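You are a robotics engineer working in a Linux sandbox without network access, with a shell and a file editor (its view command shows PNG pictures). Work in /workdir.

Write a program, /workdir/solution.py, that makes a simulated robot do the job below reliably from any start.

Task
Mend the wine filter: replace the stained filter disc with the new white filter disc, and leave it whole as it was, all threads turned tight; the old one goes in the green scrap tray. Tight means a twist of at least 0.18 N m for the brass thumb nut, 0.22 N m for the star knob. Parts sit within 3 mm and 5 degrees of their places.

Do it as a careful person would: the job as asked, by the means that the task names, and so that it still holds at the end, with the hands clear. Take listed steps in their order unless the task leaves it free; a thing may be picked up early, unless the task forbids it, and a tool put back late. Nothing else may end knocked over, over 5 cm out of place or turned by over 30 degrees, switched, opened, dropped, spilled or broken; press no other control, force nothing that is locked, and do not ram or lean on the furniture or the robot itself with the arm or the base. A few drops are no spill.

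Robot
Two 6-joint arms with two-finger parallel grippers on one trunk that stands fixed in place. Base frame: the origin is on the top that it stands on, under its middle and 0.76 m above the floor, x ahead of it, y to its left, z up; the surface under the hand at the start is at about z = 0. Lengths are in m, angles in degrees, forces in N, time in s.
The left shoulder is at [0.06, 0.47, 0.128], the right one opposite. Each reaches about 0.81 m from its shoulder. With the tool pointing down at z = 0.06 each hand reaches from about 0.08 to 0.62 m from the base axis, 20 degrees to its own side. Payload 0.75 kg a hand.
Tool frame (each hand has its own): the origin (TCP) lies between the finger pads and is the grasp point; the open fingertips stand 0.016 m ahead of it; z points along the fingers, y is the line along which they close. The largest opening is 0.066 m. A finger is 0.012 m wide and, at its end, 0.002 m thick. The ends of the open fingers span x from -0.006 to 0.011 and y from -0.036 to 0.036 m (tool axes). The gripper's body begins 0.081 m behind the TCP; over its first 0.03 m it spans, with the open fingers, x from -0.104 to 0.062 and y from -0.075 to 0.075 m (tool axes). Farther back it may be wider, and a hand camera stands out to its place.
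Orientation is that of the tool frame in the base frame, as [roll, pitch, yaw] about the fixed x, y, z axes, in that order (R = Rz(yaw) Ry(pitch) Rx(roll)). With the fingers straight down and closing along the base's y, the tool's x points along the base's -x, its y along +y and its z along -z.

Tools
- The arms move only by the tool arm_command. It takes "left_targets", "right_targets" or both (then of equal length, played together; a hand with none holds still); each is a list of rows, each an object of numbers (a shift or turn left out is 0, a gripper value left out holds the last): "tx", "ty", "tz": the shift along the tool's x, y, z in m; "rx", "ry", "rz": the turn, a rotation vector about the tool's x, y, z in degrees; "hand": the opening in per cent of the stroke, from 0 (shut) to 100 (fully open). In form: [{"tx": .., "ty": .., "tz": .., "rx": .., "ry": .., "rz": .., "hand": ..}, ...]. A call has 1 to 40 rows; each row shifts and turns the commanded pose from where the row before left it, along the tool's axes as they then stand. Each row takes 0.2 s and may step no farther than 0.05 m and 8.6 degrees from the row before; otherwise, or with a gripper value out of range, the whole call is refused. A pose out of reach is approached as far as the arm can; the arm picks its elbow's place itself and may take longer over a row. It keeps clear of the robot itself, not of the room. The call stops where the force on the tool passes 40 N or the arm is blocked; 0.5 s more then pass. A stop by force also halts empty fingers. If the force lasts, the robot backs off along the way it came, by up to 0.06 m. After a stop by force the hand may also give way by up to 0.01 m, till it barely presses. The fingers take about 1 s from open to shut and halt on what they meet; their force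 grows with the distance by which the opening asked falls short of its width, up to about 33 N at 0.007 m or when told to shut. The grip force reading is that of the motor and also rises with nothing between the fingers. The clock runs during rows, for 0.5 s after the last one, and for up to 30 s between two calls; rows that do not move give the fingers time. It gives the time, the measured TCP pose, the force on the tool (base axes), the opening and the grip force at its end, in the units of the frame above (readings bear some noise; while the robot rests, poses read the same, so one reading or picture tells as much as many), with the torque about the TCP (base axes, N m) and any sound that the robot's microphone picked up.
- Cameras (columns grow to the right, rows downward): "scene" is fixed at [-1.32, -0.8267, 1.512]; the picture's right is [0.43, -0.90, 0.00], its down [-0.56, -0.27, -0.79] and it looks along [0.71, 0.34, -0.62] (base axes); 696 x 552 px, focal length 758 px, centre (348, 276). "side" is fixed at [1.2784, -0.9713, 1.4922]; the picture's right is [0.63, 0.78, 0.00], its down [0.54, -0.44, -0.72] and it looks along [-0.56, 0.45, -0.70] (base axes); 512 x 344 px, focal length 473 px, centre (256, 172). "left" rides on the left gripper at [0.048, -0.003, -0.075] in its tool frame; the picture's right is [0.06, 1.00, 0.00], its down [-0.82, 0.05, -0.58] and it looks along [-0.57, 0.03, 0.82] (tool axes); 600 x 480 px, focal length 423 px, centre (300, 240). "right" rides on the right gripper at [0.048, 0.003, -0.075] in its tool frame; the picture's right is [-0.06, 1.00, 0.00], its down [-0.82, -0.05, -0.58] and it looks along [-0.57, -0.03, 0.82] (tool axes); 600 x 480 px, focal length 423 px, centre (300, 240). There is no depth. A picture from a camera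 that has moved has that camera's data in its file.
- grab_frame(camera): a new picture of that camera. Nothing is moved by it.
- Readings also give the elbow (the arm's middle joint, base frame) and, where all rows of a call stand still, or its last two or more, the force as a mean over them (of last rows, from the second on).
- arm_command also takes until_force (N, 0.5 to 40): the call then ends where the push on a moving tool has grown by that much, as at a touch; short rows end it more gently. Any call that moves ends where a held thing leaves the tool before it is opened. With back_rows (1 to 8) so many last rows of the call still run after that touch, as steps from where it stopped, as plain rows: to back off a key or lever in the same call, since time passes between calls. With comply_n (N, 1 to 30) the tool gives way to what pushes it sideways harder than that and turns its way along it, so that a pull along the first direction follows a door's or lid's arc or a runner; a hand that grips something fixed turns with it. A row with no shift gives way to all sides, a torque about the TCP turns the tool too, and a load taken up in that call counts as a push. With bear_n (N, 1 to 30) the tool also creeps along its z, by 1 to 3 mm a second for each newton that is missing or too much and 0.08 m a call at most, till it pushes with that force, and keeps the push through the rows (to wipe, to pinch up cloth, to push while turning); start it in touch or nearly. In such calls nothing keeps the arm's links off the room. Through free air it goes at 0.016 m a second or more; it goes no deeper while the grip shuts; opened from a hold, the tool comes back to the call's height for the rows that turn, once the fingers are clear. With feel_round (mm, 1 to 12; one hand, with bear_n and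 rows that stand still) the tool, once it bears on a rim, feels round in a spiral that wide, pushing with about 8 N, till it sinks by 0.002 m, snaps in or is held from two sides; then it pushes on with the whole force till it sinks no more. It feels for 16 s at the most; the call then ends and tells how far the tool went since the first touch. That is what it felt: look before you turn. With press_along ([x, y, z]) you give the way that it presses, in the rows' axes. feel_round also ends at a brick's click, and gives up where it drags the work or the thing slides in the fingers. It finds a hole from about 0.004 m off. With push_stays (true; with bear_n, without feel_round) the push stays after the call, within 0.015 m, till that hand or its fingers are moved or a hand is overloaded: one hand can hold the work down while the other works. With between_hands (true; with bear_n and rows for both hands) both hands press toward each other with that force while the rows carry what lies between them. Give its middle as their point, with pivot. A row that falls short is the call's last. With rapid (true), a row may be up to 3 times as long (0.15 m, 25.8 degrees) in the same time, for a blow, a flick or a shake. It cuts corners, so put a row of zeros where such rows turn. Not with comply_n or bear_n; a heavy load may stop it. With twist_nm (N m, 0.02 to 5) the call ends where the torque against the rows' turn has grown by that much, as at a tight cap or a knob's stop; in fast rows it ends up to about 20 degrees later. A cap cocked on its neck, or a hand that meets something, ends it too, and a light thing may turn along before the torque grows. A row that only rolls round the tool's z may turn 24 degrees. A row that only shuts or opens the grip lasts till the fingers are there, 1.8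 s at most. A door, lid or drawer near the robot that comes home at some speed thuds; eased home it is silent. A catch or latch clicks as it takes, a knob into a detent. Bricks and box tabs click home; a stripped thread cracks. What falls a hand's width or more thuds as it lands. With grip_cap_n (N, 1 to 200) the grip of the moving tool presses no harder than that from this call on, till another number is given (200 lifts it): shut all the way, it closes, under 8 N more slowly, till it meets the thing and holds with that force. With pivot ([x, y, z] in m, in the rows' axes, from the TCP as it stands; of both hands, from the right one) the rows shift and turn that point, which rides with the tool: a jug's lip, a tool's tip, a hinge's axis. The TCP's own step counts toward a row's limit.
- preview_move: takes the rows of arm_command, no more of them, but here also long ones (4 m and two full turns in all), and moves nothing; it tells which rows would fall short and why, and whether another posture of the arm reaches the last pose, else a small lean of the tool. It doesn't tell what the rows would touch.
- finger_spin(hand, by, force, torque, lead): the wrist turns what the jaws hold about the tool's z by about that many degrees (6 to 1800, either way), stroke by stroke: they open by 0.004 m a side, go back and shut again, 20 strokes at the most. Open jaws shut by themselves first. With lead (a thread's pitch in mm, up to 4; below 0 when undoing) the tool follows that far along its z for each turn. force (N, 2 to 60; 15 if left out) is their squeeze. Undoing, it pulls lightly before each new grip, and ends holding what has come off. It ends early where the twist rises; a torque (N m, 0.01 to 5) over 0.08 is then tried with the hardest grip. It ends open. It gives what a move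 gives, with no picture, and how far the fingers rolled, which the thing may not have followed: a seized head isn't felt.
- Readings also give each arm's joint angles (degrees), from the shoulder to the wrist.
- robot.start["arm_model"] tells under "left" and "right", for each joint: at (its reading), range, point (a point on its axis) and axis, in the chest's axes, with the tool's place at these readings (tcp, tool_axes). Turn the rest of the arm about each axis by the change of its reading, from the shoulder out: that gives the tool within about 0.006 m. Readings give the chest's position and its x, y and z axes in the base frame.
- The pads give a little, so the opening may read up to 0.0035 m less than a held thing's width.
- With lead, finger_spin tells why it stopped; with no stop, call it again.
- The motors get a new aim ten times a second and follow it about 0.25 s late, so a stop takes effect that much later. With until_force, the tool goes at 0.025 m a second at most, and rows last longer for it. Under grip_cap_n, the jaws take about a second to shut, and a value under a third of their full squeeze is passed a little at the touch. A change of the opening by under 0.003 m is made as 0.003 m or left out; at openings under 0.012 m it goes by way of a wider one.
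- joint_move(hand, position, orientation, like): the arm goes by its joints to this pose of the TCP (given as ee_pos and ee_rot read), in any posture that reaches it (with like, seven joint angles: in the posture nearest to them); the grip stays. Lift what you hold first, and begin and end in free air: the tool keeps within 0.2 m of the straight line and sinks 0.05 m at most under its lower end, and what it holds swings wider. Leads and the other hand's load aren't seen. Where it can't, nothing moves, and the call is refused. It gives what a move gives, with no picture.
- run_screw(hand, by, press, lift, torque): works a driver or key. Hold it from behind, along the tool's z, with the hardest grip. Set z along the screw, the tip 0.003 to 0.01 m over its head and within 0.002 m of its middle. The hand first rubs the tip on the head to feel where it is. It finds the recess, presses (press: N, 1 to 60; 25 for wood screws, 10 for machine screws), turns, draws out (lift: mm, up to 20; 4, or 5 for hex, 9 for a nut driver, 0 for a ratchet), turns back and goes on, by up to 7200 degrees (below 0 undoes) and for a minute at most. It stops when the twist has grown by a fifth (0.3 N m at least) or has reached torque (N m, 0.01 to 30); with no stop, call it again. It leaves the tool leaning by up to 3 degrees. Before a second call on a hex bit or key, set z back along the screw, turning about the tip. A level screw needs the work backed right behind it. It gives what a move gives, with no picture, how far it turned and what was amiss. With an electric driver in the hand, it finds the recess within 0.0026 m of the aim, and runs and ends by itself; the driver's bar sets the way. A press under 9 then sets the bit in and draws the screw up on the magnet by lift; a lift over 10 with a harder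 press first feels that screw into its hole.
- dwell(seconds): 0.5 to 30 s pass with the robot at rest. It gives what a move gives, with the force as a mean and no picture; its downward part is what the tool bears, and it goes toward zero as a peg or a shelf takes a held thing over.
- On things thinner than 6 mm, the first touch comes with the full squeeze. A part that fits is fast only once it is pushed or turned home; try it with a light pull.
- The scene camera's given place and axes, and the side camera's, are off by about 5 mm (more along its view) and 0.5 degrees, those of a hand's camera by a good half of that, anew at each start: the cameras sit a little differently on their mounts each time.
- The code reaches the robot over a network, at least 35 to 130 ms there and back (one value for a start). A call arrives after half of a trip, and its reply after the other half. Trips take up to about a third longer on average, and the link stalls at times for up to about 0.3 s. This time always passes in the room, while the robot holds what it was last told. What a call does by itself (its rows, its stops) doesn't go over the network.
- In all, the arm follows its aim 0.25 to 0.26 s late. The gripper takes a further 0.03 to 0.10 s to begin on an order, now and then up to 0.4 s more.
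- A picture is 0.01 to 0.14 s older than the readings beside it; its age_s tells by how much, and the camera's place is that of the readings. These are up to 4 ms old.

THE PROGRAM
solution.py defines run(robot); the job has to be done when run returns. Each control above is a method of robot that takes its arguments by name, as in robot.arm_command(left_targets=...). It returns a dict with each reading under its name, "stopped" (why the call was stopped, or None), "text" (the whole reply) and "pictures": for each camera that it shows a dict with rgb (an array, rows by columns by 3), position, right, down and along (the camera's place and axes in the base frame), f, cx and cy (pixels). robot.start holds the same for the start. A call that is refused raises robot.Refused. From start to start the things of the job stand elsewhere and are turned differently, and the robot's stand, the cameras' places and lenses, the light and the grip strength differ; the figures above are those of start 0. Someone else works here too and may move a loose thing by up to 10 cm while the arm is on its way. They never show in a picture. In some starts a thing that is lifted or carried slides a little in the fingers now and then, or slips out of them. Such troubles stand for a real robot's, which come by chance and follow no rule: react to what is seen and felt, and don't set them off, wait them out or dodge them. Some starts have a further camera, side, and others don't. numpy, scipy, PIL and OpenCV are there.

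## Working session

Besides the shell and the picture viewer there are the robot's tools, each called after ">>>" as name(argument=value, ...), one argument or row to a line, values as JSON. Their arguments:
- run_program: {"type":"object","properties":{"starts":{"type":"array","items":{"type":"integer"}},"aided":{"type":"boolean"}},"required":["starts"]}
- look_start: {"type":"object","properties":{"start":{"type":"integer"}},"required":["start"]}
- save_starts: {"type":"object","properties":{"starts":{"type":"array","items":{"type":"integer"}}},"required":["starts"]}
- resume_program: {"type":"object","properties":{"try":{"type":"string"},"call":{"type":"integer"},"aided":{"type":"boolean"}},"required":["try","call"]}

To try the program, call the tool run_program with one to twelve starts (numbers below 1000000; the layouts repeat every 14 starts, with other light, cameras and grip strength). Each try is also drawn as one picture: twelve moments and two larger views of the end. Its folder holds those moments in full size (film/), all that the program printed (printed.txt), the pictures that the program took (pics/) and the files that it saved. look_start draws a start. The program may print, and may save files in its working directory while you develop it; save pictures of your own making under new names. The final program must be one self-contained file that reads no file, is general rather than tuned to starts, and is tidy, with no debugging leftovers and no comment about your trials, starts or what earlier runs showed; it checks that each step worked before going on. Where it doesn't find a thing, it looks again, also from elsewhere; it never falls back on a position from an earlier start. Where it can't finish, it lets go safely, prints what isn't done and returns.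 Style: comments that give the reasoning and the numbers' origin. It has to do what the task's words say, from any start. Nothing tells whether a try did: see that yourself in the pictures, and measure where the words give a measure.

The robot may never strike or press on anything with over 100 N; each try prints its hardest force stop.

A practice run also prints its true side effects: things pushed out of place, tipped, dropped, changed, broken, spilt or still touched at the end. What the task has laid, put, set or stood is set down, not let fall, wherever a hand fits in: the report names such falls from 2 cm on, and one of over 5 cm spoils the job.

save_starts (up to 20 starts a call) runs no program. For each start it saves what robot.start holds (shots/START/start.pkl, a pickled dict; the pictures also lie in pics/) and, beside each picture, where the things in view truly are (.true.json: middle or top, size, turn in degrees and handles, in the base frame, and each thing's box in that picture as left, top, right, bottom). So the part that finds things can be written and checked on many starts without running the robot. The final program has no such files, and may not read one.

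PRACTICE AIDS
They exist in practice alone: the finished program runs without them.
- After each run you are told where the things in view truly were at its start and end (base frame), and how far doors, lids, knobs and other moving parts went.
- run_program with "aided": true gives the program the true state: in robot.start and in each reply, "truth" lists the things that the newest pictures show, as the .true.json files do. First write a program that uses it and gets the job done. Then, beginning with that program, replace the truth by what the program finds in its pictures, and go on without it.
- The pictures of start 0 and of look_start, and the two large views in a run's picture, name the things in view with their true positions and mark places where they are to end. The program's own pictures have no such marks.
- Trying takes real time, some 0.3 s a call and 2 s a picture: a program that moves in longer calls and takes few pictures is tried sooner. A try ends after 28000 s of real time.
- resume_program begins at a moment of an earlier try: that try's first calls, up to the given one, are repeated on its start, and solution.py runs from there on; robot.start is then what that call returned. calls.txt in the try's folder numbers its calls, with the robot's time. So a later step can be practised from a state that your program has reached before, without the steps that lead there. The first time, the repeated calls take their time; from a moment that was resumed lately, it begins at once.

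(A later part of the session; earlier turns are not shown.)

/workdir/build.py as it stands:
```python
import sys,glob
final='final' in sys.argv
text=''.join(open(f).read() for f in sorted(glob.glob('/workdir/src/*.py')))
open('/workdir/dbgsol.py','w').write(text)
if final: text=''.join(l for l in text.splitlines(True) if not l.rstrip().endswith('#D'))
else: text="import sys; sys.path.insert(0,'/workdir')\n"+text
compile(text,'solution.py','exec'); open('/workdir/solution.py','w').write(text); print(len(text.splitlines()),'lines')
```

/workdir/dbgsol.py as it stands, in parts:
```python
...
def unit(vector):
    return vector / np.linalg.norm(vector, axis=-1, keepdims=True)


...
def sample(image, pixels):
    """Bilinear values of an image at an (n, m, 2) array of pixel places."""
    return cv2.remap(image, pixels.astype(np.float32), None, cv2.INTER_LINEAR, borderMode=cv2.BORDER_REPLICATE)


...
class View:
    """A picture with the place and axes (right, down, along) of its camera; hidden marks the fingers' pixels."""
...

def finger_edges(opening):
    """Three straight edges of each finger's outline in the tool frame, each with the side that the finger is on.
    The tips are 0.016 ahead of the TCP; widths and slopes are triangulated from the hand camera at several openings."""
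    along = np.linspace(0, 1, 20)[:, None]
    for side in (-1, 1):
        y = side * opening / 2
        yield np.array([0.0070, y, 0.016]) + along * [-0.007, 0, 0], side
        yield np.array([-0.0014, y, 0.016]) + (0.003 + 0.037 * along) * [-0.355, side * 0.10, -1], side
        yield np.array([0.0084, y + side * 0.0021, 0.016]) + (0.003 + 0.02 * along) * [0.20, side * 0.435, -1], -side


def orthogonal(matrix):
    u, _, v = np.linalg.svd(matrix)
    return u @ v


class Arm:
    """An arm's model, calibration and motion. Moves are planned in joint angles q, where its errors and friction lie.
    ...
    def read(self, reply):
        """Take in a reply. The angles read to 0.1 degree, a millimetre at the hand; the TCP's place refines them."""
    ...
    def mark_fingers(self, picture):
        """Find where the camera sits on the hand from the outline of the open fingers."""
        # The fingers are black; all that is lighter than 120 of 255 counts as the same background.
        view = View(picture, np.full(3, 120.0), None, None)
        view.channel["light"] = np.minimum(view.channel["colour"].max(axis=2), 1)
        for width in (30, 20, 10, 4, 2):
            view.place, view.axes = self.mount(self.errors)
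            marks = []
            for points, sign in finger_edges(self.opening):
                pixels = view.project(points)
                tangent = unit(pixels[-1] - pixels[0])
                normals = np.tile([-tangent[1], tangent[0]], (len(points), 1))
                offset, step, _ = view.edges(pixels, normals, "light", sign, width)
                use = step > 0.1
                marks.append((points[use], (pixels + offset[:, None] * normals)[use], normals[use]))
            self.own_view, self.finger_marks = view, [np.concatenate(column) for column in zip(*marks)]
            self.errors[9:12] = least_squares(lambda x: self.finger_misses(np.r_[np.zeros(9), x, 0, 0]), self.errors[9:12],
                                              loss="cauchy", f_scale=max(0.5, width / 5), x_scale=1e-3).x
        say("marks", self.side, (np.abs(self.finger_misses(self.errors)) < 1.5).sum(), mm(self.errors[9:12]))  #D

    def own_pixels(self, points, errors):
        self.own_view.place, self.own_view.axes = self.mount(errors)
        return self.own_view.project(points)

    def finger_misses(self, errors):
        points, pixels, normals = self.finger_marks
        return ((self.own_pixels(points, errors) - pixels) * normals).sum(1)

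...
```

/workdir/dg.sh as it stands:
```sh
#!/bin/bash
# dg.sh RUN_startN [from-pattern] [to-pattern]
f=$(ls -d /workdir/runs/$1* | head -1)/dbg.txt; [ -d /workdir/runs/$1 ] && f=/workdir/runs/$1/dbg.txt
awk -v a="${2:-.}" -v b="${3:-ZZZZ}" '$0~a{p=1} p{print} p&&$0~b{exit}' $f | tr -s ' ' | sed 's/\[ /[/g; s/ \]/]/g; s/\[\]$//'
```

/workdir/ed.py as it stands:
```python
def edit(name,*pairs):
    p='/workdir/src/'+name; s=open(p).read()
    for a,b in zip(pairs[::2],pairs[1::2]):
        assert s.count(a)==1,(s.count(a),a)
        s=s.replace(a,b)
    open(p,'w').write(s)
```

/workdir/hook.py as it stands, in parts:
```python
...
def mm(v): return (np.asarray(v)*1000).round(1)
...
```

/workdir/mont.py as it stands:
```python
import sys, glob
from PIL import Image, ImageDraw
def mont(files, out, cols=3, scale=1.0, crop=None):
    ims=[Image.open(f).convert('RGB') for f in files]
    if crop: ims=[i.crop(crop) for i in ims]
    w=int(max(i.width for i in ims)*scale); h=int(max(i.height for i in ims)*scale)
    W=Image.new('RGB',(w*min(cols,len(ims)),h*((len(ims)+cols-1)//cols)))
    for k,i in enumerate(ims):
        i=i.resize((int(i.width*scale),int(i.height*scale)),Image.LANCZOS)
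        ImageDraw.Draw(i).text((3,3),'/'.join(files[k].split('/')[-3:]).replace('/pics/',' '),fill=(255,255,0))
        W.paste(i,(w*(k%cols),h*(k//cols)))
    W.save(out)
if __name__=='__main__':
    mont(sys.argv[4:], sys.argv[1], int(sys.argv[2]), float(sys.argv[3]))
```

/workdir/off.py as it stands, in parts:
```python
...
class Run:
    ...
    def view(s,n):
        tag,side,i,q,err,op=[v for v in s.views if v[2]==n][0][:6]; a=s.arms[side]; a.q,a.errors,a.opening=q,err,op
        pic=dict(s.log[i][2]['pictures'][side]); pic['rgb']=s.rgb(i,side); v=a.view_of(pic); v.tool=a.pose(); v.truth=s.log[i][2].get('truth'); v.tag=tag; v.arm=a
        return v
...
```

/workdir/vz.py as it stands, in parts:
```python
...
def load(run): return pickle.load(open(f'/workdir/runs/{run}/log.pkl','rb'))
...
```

```bash
cd /workdir && for d in runs/047_start* runs/050_start* runs/043_start* runs/042_start*; do echo $d $(grep -h marks $d/dbg.txt | cut -d' ' -f3- | tr -s ' ') '|' $(grep -h " cal " $d/dbg.txt | sed -E 's/.*cal \[[^]]*\] ([0-9.]+).*/\1/' | tr '\n' ' '); done | sed 's/runs.//; s/marks//g'; python3 mont.py v/a.png 2 1 runs/050_start110/pics/000_{left,right}.png
```

```text
047_start70  left 118 [4.2 2.8 0.7]  right 119 [ 5.6 -1.3 0. ] | 0.0 0.0 0.1 0.2 0.2 0.2 0.0 0.6 1.7 1.5
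047_start71  left 119 [ 0.7 -2.4 3.7]  right 102 [-4.5 -0.9 2.4] | 0.0 0.2 0.2 0.3 0.4 0.5 0.5 0.0 0.3 0.4 0.6 0.6 0.7
047_start72  left 119 [0.8 1.9 1.2]  right 98 [-4.7 -3.2 4.4] | 0.0 0.1 0.3 0.4 0.4 0.4 0.5 0.0 0.1 0.3 0.4 0.7 0.9
047_start73  left 119 [ 0.6 1.8 -0.7]  right 117 [-1.5 -1.3 -0.1] | 0.0 0.1 0.2 0.3 0.3 0.4 0.4 0.0 0.1 0.5 0.4 0.5 0.6
047_start74  left 119 [ 2.8 -2.3 -0.3]  right 110 [0.4 0. 3.3] | 0.0 0.1 0.1 0.2 0.3 0.4 0.4 0.0 0.2 0.3 0.4 0.6 0.6
047_start75  left 120 [-0.9 0.4 2.8]  right 120 [-1.6 -1.4 1.9] | 0.0 0.2 0.3 0.6 0.5 0.6 0.6 0.0 0.2 0.5 0.5 0.8 1.0
047_start76  left 120 [-0.5 -0.8 -3.7]  right 119 [ 0.1 -1.2 -0. ] | 0.0 0.1 0.2 0.2 0.2 0.2 0.0 0.5 0.7 0.9
047_start77  left 120 [ 0.9 -2.3 1.9]  right 97 [1.6 1.3 0.1] | 0.0 0.1 0.2 0.2 0.3 0.3 0.3 0.0 0.2 0.8 0.8 1.4 1.8
047_start78  left 117 [-2.8 -0.8 0.3]  right 100 [ 0.7 -0.3 3.1] | 0.0 0.1 0.3 0.3 0.3 0.4 0.4 0.0 0.3 0.4 0.5 0.8 0.9
047_start79  left 118 [-1.6 -4.2 8. ]  right 109 [ 1.6 1. -6.6] | 0.0 0.1 0.2 0.3 0.2 0.3 0.0 0.8 1.1 1.4
047_start80  left 120 [-0.9 1.2 -0.3]  right 116 [-1.4 -1.2 -3.6] | 0.0 0.0 0.2 0.2 0.2 0.2 0.2 0.0 0.1 0.4 0.4 0.5 0.5
047_start81  left 120 [-4.5 2.1 1.4]  right 100 [ 2.9 -4.2 2.5] | 0.0 0.1 0.2 0.3 0.2 0.3 0.4 0.0 0.3 0.4 0.4 0.7 0.7
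050_start108  left 119 [ 0.9 -1.6 -2. ]  right 120 [ 6.4 -3.4 -8.1] | 0.0 0.0 0.1 0.1 0.2 0.2 0.3
050_start109  left 82 [ 3.2 -1.2 -1.1]  right 100 [ 1.4 -0.7 2.2] | 0.0 0.0 0.3 0.3 0.3 0.3 0.3
050_start110  left 60 [ 1.8 1.1 -6.1]  right 120 [ 5.9 -0.3 -4.3] | 0.0 0.7 1.8 1.8 3.3 2.7 3.6
050_start111  left 120 [ 1.5 -1.3 -1.5]  right 120 [0. 0.1 0.1] | 0.0 0.2 0.3 0.3 0.3 0.4 0.4
050_start112  left 114 [-1.6 -1.2 -1.2]  right 80 [0.4 3. 2.4] | 0.0 0.0 0.1 0.2 0.2 0.4
050_start113  left 117 [-1.3 -0.7 0.6]  right 116 [2.2 0.5 1. ] | 0.0 0.0 0.1 0.3 0.4 0.5 0.6
050_start114  left 120 [ 0.2 -3.4 3.5]  right 114 [-1.3 4.1 1.5] | 0.0 0.1 0.2 0.4 0.5 0.6 0.6
050_start115  left 120 [-0.1 0.1 -1.8]  right 92 [ 2.4 -2. 1.1] | 0.0 0.1 0.1 0.2 0.2 0.2 0.2
050_start116  left 83 [-7. 0.4 6.2]  right 114 [-0.6 0.9 -2.2] | 0.0 0.2 0.3 0.2 0.2 0.2 0.2
050_start117  left 119 [-0.9 3.3 1.3]  right 119 [ 1.3 -0.6 -0.2] | 0.0 0.2 0.3 0.4 0.3 0.3 0.4
050_start118  left 116 [ 4. -1.8 2.9]  right 115 [-2.7 1.3 -0.4] | 0.0 0.1 0.1 0.2 0.3 0.4
050_start119  left 114 [ 0.9 -1.6 -0.1]  right 119 [ 1.6 -2.5 -0. ] | 0.0 0.1 0.2 0.2 0.2 0.2 0.2
043_start56  left 115 [-2. -0. -1.1]  right 107 [-0.8 2.8 2.5] | 0.0 0.0 0.1 0.2 0.2 0.2
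043_start57  left 118 [ 4.1 -1.8 -2.6]  right 111 [0.1 0. 2. ] | 0.0 0.1 0.1 0.3 0.4 0.5 0.5 0.0 0.4 0.4 0.6 1.1 1.2
043_start58  left 103 [1.6 2.7 0.1]  right 99 [-3.3 0.3 1.6] | 0.0 0.1 0.2 0.2 0.3 0.3 0.3 0.0 0.3 0.5 0.4 0.7 0.7
043_start59  left 90 [-2. -2.2 0.3]  right 120 [-1.2 0.7 2.6] | 0.0 0.1 0.2 0.2 0.2 0.2 0.2 0.0 0.2 0.5 0.8 1.0 1.2
043_start60  left 113 [-4.9 -1.3 1.1]  right 116 [ 0.1 -0.4 3.9] | 0.0 0.1 0.2 0.2 0.2 0.2 0.3
043_start61  left 120 [ 2.1 5.8 -1.1]  right 120 [-1.9 1.6 -0.2] | 0.0 0.2 0.3 0.4 0.4 0.4 0.5 0.0 0.2 0.5 0.5 0.5 0.6
043_start62  left 113 [-2.3 -4.9 0.7]  right 118 [1. 1.3 2.6] | 0.0 0.0 0.1 0.2 0.2 0.2 0.0 0.7 0.8 1.0
043_start63  left 119 [ 1.9 -2.4 3.6]  right 111 [ 4.1 2.6 -5.5] | 0.0 0.1 0.1 0.2 0.3 0.4 0.4
043_start64  left 113 [ 1. -2.5 1.5]  right 117 [ 2.7 0.1 -2.2] | 0.0 0.2 0.2 0.4 0.4 0.5 0.5 0.0 0.4 0.6 0.4 0.8 0.9
043_start65  left 110 [-2.9 1.3 2.5]  right 91 [ 0.9 -1.4 2.1] | 0.0 0.0 0.1 0.1 0.2 0.2 0.0 0.5 0.7 0.9
043_start66  left 117 [-0.4 2.9 0.2]  right 120 [ 3.4 1.7 -0.1] | 0.0 0.0 0.1 0.1 0.1 0.2 0.2 0.0 0.2 0.8 0.9 1.1 1.1
043_start67  left 101 [-0.4 2.5 -0.1]  right 120 [-0.9 1. -1.2] | 0.0 0.2 0.2 0.3 0.3 0.3 0.3 0.0 0.3 0.5 0.6 0.7 0.9
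042_start42  left 115 [ 3.8 -1. -3.3]  right 112 [-5.6 -0. 4. ] | 0.0 0.0 0.1 0.1 0.1 0.3
042_start43  left 120 [ 3. -1.2 0.1]  right 100 [ 0.1 -0.1 1.6] | 0.0 0.1 0.1 0.3 0.4 0.4 0.5 0.0 0.2 0.3 0.4 0.9 1.0
042_start44  left 118 [-6.1 -2. 0. ]  right 93 [ 0. -1.8 5.3] | 0.0 0.2 0.2 0.2 0.3 0.4 0.4
042_start45  left 120 [ 2.9 0.7 -0.4]  right 116 [-1.4 2.3 -0.2] | 0.0 0.1 0.2 0.2 0.2 0.3 0.3 0.0 0.3 1.1 1.0 1.0 1.1
042_start46  left 120 [ 0.1 -1.5 -5.5]  right 115 [-2.1 -2.5 0.1] | 0.0 0.0 0.2 0.2 0.2 0.2 0.2 0.0 0.1 0.9 1.0 0.8 1.0
042_start47  left 120 [-0.2 1. 3. ]  right 120 [ 3.8 -0.9 -3.5] | 0.0 0.2 0.4 0.4 0.4 0.4 0.4 0.0 0.1 0.5 0.5 0.9 1.1
042_start48  left 116 [-4. -3. 6.]  right 111 [ 4.1 1.6 -1.7] | 0.0 0.1 0.2 0.2 0.2 0.3 0.0 0.6 0.9 1.0
042_start49  left 119 [ 3.7 4.5 -3.2]  right 114 [ 1.4 1.8 -0.6] | 0.0 0.0 0.1 0.1 0.1 0.2 0.2 0.0 0.2 0.3 0.4 0.7 1.0
042_start50  left 117 [ 0.6 2.8 -1.1]  right 120 [ 0.3 -1.4 -1. ] | 0.0 0.1 0.4 0.5 0.4 0.4 0.5
042_start52  left 119 [-0.6 -0.5 1.9]  right 78 [-3.8 -0.1 7.6] | 0.0 0.2 0.2 0.4 0.4 0.5 0.5
042_start53  left 116 [ 0.2 -2.1 -0.9]  right 120 [ 1.8 1.9 -4.3] | 0.0 0.1 0.1 0.2 0.2 0.2 0.2 0.0 0.3 0.5 0.5 0.8 0.9
042_start54  left 118 [ 3.9 -1.9 -2. ]  right 106 [ 0.7 0.9 -0.8] | 0.0 0.0 0.3 0.4 0.5 0.6 0.6 0.0 0.1 0.3 0.4 0.6
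```

View /workdir/v/a.png

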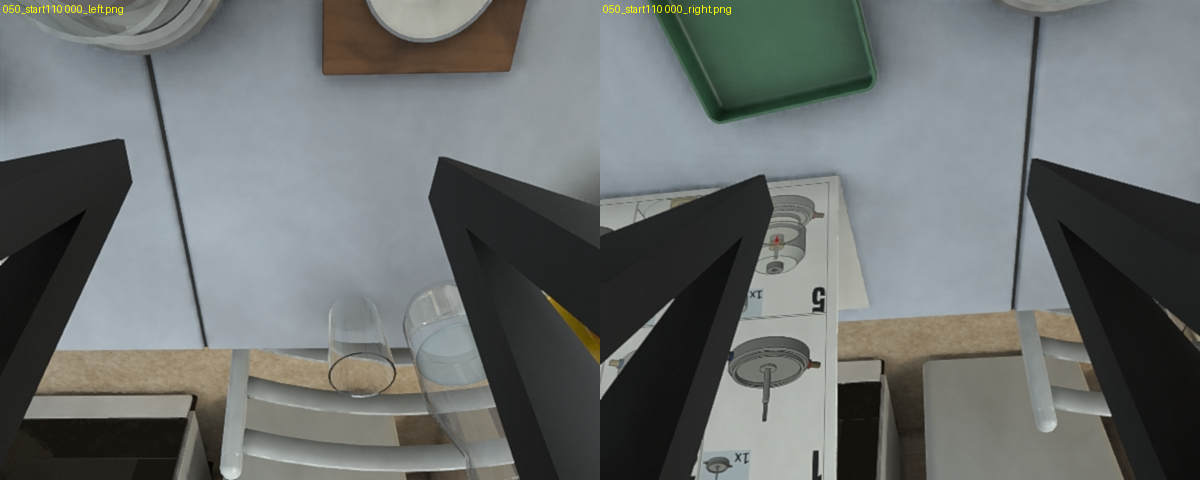

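>>> save_starts(
  starts=[200,201,202,203,204,205,206,207,208,209,210,211,212,213,214,215,216,217,218,219],
)

```text
shots/200: start.pkl, pics/000_scene.true.json, pics/000_right.true.json, pics/000_left.true.json
shots/201: start.pkl, pics/000_scene.true.json, pics/000_right.true.json, pics/000_left.true.json
shots/202: start.pkl, pics/000_scene.true.json, pics/000_right.true.json, pics/000_left.true.json, pics/000_side.true.json
shots/203: start.pkl, pics/000_scene.true.json, pics/000_right.true.json, pics/000_left.true.json
shots/204: start.pkl, pics/000_scene.true.json, pics/000_right.true.json, pics/000_left.true.json, pics/000_side.true.json
shots/205: start.pkl, pics/000_scene.true.json, pics/000_right.true.json, pics/000_left.true.json
shots/206: start.pkl, pics/000_scene.true.json, pics/000_right.true.json, pics/000_left.true.json, pics/000_side.true.json
shots/207: start.pkl, pics/000_scene.true.json, pics/000_right.true.json, pics/000_left.true.json, pics/000_side.true.json
shots/208: start.pkl, pics/000_scene.true.json, pics/000_right.true.json, pics/000_left.true.json, pics/000_side.true.json
shots/209: start.pkl, pics/000_scene.true.json, pics/000_right.true.json, pics/000_left.true.json, pics/000_side.true.json
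shots/210: start.pkl, pics/000_scene.true.json, pics/000_right.true.json, pics/000_left.true.json
shots/211: start.pkl, pics/000_scene.true.json, pics/000_right.true.json, pics/000_left.true.json, pics/000_side.true.json
shots/212: start.pkl, pics/000_scene.true.json, pics/000_right.true.json, pics/000_left.true.json, pics/000_side.true.json
shots/213: start.pkl, pics/000_scene.true.json, pics/000_right.true.json, pics/000_left.true.json
shots/214: start.pkl, pics/000_scene.true.json, pics/000_right.true.json, pics/000_left.true.json
shots/215: start.pkl, pics/000_scene.true.json, pics/000_right.true.json, pics/000_left.true.json
shots/216: start.pkl, pics/000_scene.true.json, pics/000_right.true.json, pics/000_left.true.json, pics/000_side.true.json
shots/217: start.pkl, pics/000_scene.true.json, pics/000_right.true.json, pics/000_left.true.json, pics/000_side.true.json
shots/218: start.pkl, pics/000_scene.true.json, pics/000_right.true.json, pics/000_left.true.json
shots/219: start.pkl, pics/000_scene.true.json, pics/000_right.true.json, pics/000_left.true.json
```

```bash
cd /workdir; ls shots | tr '\n' ' '; ls runs/*/log.pkl | sed -E 's/.*start([0-9]+).*/\1/' | sort -un | tr '\n' ' '; cat runs/049_start101/pics/000_left.json | head -c 900
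```

```text
0 1 10 11 12 13 2 200 201 202 203 204 205 206 207 208 209 210 211 212 213 214 215 216 217 218 219 3 4 5 6 7 8 9 0 1 2 3 4 5 6 7 8 9 10 12 14 19 22 24 25 26 27 42 43 44 45 46 47 48 49 50 52 53 54 56 57 58 59 60 61 62 63 64 65 66 67 70 71 72 73 74 75 76 77 78 79 80 81 108 109 110 111 112 113 114 115 116 117 118 119 {"position": [0.222, 0.1025, 0.377], "right": [-0.0542, 0.9984, 0.0192], "down": [0.8228, 0.0338, 0.5673], "along": [0.5657, 0.0465, -0.8233], "f": 422.9, "cx": 300.0, "cy": 240.0, "age_s": 0.05}
```

```bash
cd /workdir && cp dbgsol.py /tmp/oldsol.py && python3 - <<'E'
from ed import edit
s=open('src/b_arm.py').read()
a=s.index('def finger_edges(');b=s.index('def orthogonal(')
s=s[:a]+'''def finger_edges(opening):
    """Points along three straight edges of each finger's outline in the tool frame, all running the same way round it.
    The tips are 0.016 ahead of the TCP; widths and slopes are triangulated from the hand camera at several openings."""
    along = np.linspace(0, 1, 20)[:, None]
    for side in (-1, 1):
        y = side * opening / 2
        yield np.array([0.0070, y, 0.016]) + along[::side] * [-0.007, 0, 0]
        yield np.array([-0.0014, y, 0.016]) + (0.003 + 0.037 * along[::side]) * [-0.355, side * 0.10, -1]
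        yield np.array([0.0084, y + side * 0.0021, 0.016]) + (0.003 + 0.02 * along[::-side]) * [0.20, side * 0.435, -1]


'''+s[b:]
a=s.index('        view = View(picture, np.full(3, 120.0), None, None)');b=s.index('            self.errors[9:12] = least_squares(')
s=s[:a]+'''        view = self.own_view = View(picture, np.full(3, 120.0), None, None)
        light = view.channel["light"] = np.minimum(view.channel["colour"].max(axis=2), 1)
        edges = np.array(list(finger_edges(self.opening)))
        points = edges.reshape(-1, 3)

        def outward():
            return unit(np.gradient(self.own_pixels(edges, self.errors), axis=1)).reshape(-1, 2)[:, ::-1] * [-1, 1]

        # One edge alone could be mistaken for any dark line near it. So all are matched together, at every shift of up to
        # 15 mm. A step of 1.5 mm is 7 px at the fingertips, which a contrast taken 6 px either side doesn't miss.
        shifts = np.array(list(product(np.linspace(-0.015, 0.015, 21), repeat=3)))
        pixels, across = self.own_pixels(points - shifts[:, None], self.errors), 6 * outward()
        self.errors[9:12] += shifts[np.argmax((sample(light, pixels + across) - sample(light, pixels - across)).sum(axis=1))]
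        for width in (10, 6, 4, 2):
            pixels, normals = self.own_pixels(points, self.errors), outward()
            offset, step, _ = view.edges(pixels, normals, "light", 1, width)
            self.finger_marks = [column[step > 0.1] for column in (points, pixels + offset[:, None] * normals, normals)]
'''+s[b:]
open('src/b_arm.py','w').write(s)
E
python3 build.py; sed -n '/def mark_fingers/,/def own_pixels/p' src/b_arm.py; cat > t_marks.py <<'E'
import sys,glob,pickle,json,time
sys.path.insert(0,'/tmp')
import numpy as np, oldsol, dbgsol
from PIL import Image
starts={}
for f in glob.glob('shots/*/start.pkl'): starts[int(f.split('/')[1])]=f
for f in sorted(glob.glob('runs/*/log.pkl')):
    n=int(f.split('start')[1].split('/')[0]); 
    if int(f.split('/')[1][:3])>=40 and not f.split('/')[1][:3] in ('044','045','046'): starts.setdefault(n,f)
for d in glob.glob('runs/04[89]_start*'): starts.setdefault(int(d.split('start')[1]),d)
base=pickle.load(open('shots/0/start.pkl','rb'))
def count(a): return int((np.abs(a.finger_misses(a.errors))<1.5).sum())
cnt=[];sh=[]
for n,f in sorted(starts.items()):
    if f.endswith('start.pkl'): st=pickle.load(open(f,'rb'))
    elif f.endswith('log.pkl'): st=pickle.load(open(f,'rb'))[0][2]
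    else: continue
    class R: start=st
    for side in ('left','right'):
        o=oldsol.Arm(R,side); t=time.time(); a=dbgsol.Arm(R,side); t=time.time()-t
        cnt.append(count(a)); sh.append(a.errors[9:12])
        if np.abs(o.errors-a.errors).max()>0.0004 or count(a)<95: print(n,side,'old',count(o),(o.errors[9:12]*1e3).round(1),'new',count(a),(a.errors[9:12]*1e3).round(1))
print(len(cnt),np.percentile(cnt,[0,5,50]),t,np.std(sh,axis=0),np.abs(sh).max(axis=0))
E
python3 t_marks.py
```

```text
1572 lines
    def mark_fingers(self, picture):
        """Find where the camera sits on the hand from the outline of the open fingers."""
        # The fingers are black; all that is lighter than 120 of 255 counts as the same background.
        view = self.own_view = View(picture, np.full(3, 120.0), None, None)
        light = view.channel["light"] = np.minimum(view.channel["colour"].max(axis=2), 1)
        edges = np.array(list(finger_edges(self.opening)))
        points = edges.reshape(-1, 3)

        def outward():
            return unit(np.gradient(self.own_pixels(edges, self.errors), axis=1)).reshape(-1, 2)[:, ::-1] * [-1, 1]

        # One edge alone could be mistaken for any dark line near it. So all are matched together, at every shift of up to
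        # 15 mm. A step of 1.5 mm is 7 px at the fingertips, which a contrast taken 6 px either side doesn't miss.
        shifts = np.array(list(product(np.linspace(-0.015, 0.015, 21), repeat=3)))
        pixels, across = self.own_pixels(points - shifts[:, None], self.errors), 6 * outward()
        self.errors[9:12] += shifts[np.argmax((sample(light, pixels + across) - sample(light, pixels - across)).sum(axis=1))]
        for width in (10, 6, 4, 2):
            pixels, normals = self.own_pixels(points, self.errors), outward()
            offset, step, _ = view.edges(pixels, normals, "light", 1, width)
            self.finger_marks = [column[step > 0.1] for column in (points, pixels + offset[:, None] * normals, normals)]
            self.errors[9:12] = least_squares(lambda x: self.finger_misses(np.r_[np.zeros(9), x, 0, 0]), self.errors[9:12],
                                              loss="cauchy", f_scale=max(0.5, width / 5), x_scale=1e-3).x
        say("marks", self.side, (np.abs(self.finger_misses(self.errors)) < 1.5).sum(), mm(self.errors[9:12]))  #D

    def own_pixels(self, points, errors):
6 right old 90 [-1.2 -0.9  0.8] new 90 [-1.2 -0.9  0.8]
19 left old 92 [ 1.8 -1.7  1.1] new 93 [ 1.8 -1.7  1.1]
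44 right old 93 [ 0.  -1.8  5.3] new 94 [ 0.  -1.8  5.3]
52 right old 78 [-3.8 -0.1  7.6] new 79 [-3.8 -0.1  7.6]
59 left old 90 [-2.  -2.2  0.3] new 90 [-2.  -2.2  0.3]
65 right old 91 [ 0.9 -1.4  2.1] new 91 [ 0.9 -1.4  2.1]
109 left old 82 [ 3.2 -1.2 -1.1] new 83 [ 3.2 -1.2 -1.1]
110 left old 60 [ 1.8  1.1 -6.1] new 117 [-3.8  6.1  7.3]
112 right old 80 [0.4 3.  2.4] new 80 [0.5 3.  2.4]
115 right old 92 [ 2.4 -2.   1.1] new 93 [ 2.4 -2.   1.1]
116 left old 83 [-7.   0.4  6.2] new 82 [-7.   0.4  6.2]
207 left old 80 [0.  1.9 3.8] new 79 [0.  1.9 3.8]
209 left old 80 [ 2.1 -0.6 -0.1] new 81 [ 2.1 -0.6 -0.1]
212 left old 73 [-0.9  0.6 -0.2] new 73 [-0.9  0.6 -0.2]
217 right old 79 [-0.8 -0.2 -1.2] new 79 [-0.8 -0.2 -1.2]
178 [ 73.  90. 116.] 0.11996221542358398 [0.0026 0.0021 0.0031] [0.008  0.0063 0.0097]
```

```bash
cd /workdir && ls && wc -l src/*.py && cat dq.sh && ls runs 2>/dev/null | tail -5
```

```text
__pycache__
build.py
dbgsol.py
dg.sh
dq.sh
ed.py
ex_carry.py
ex_chaos.py
ex_drop.py
ex_lock.py
ex_nut.py
ex_rec.py
hook.py
knob.cnt
lock.cnt
mock.py
mont.py
off.py
off2.py
old
pics
pv.py
rec.cnt
rest.cnt
runs
scen.txt
shots
solution.py
src
start0
t_d.py
t_dome.py
t_dome2.py
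t_dome3.py
t_drops.py
t_head.py
t_knob.py
t_ly.py
t_ly2.py
t_marks.py
t_noz.py
t_nut.py
t_nut2.py
t_plan.py
t_reg.py
t_tight.py
t_tint.py
t_v.py
t_z.py
v
vz.py
  440 src/a_vision.py
  388 src/b_arm.py
  743 src/c_job.py
 1571 total
#!/bin/bash
# brief log
/workdir/dg.sh "$@" | grep -v -E "nudge|[lr] move|marks|roll|# look_at *$" | sed -E 's/; (glass|water|orange|apple|fruit|disc board|board|leaflet|base|scrap|green)[^;]*//g' | cut -c1-170
050_start115
050_start116
050_start117
050_start118
050_start119
```

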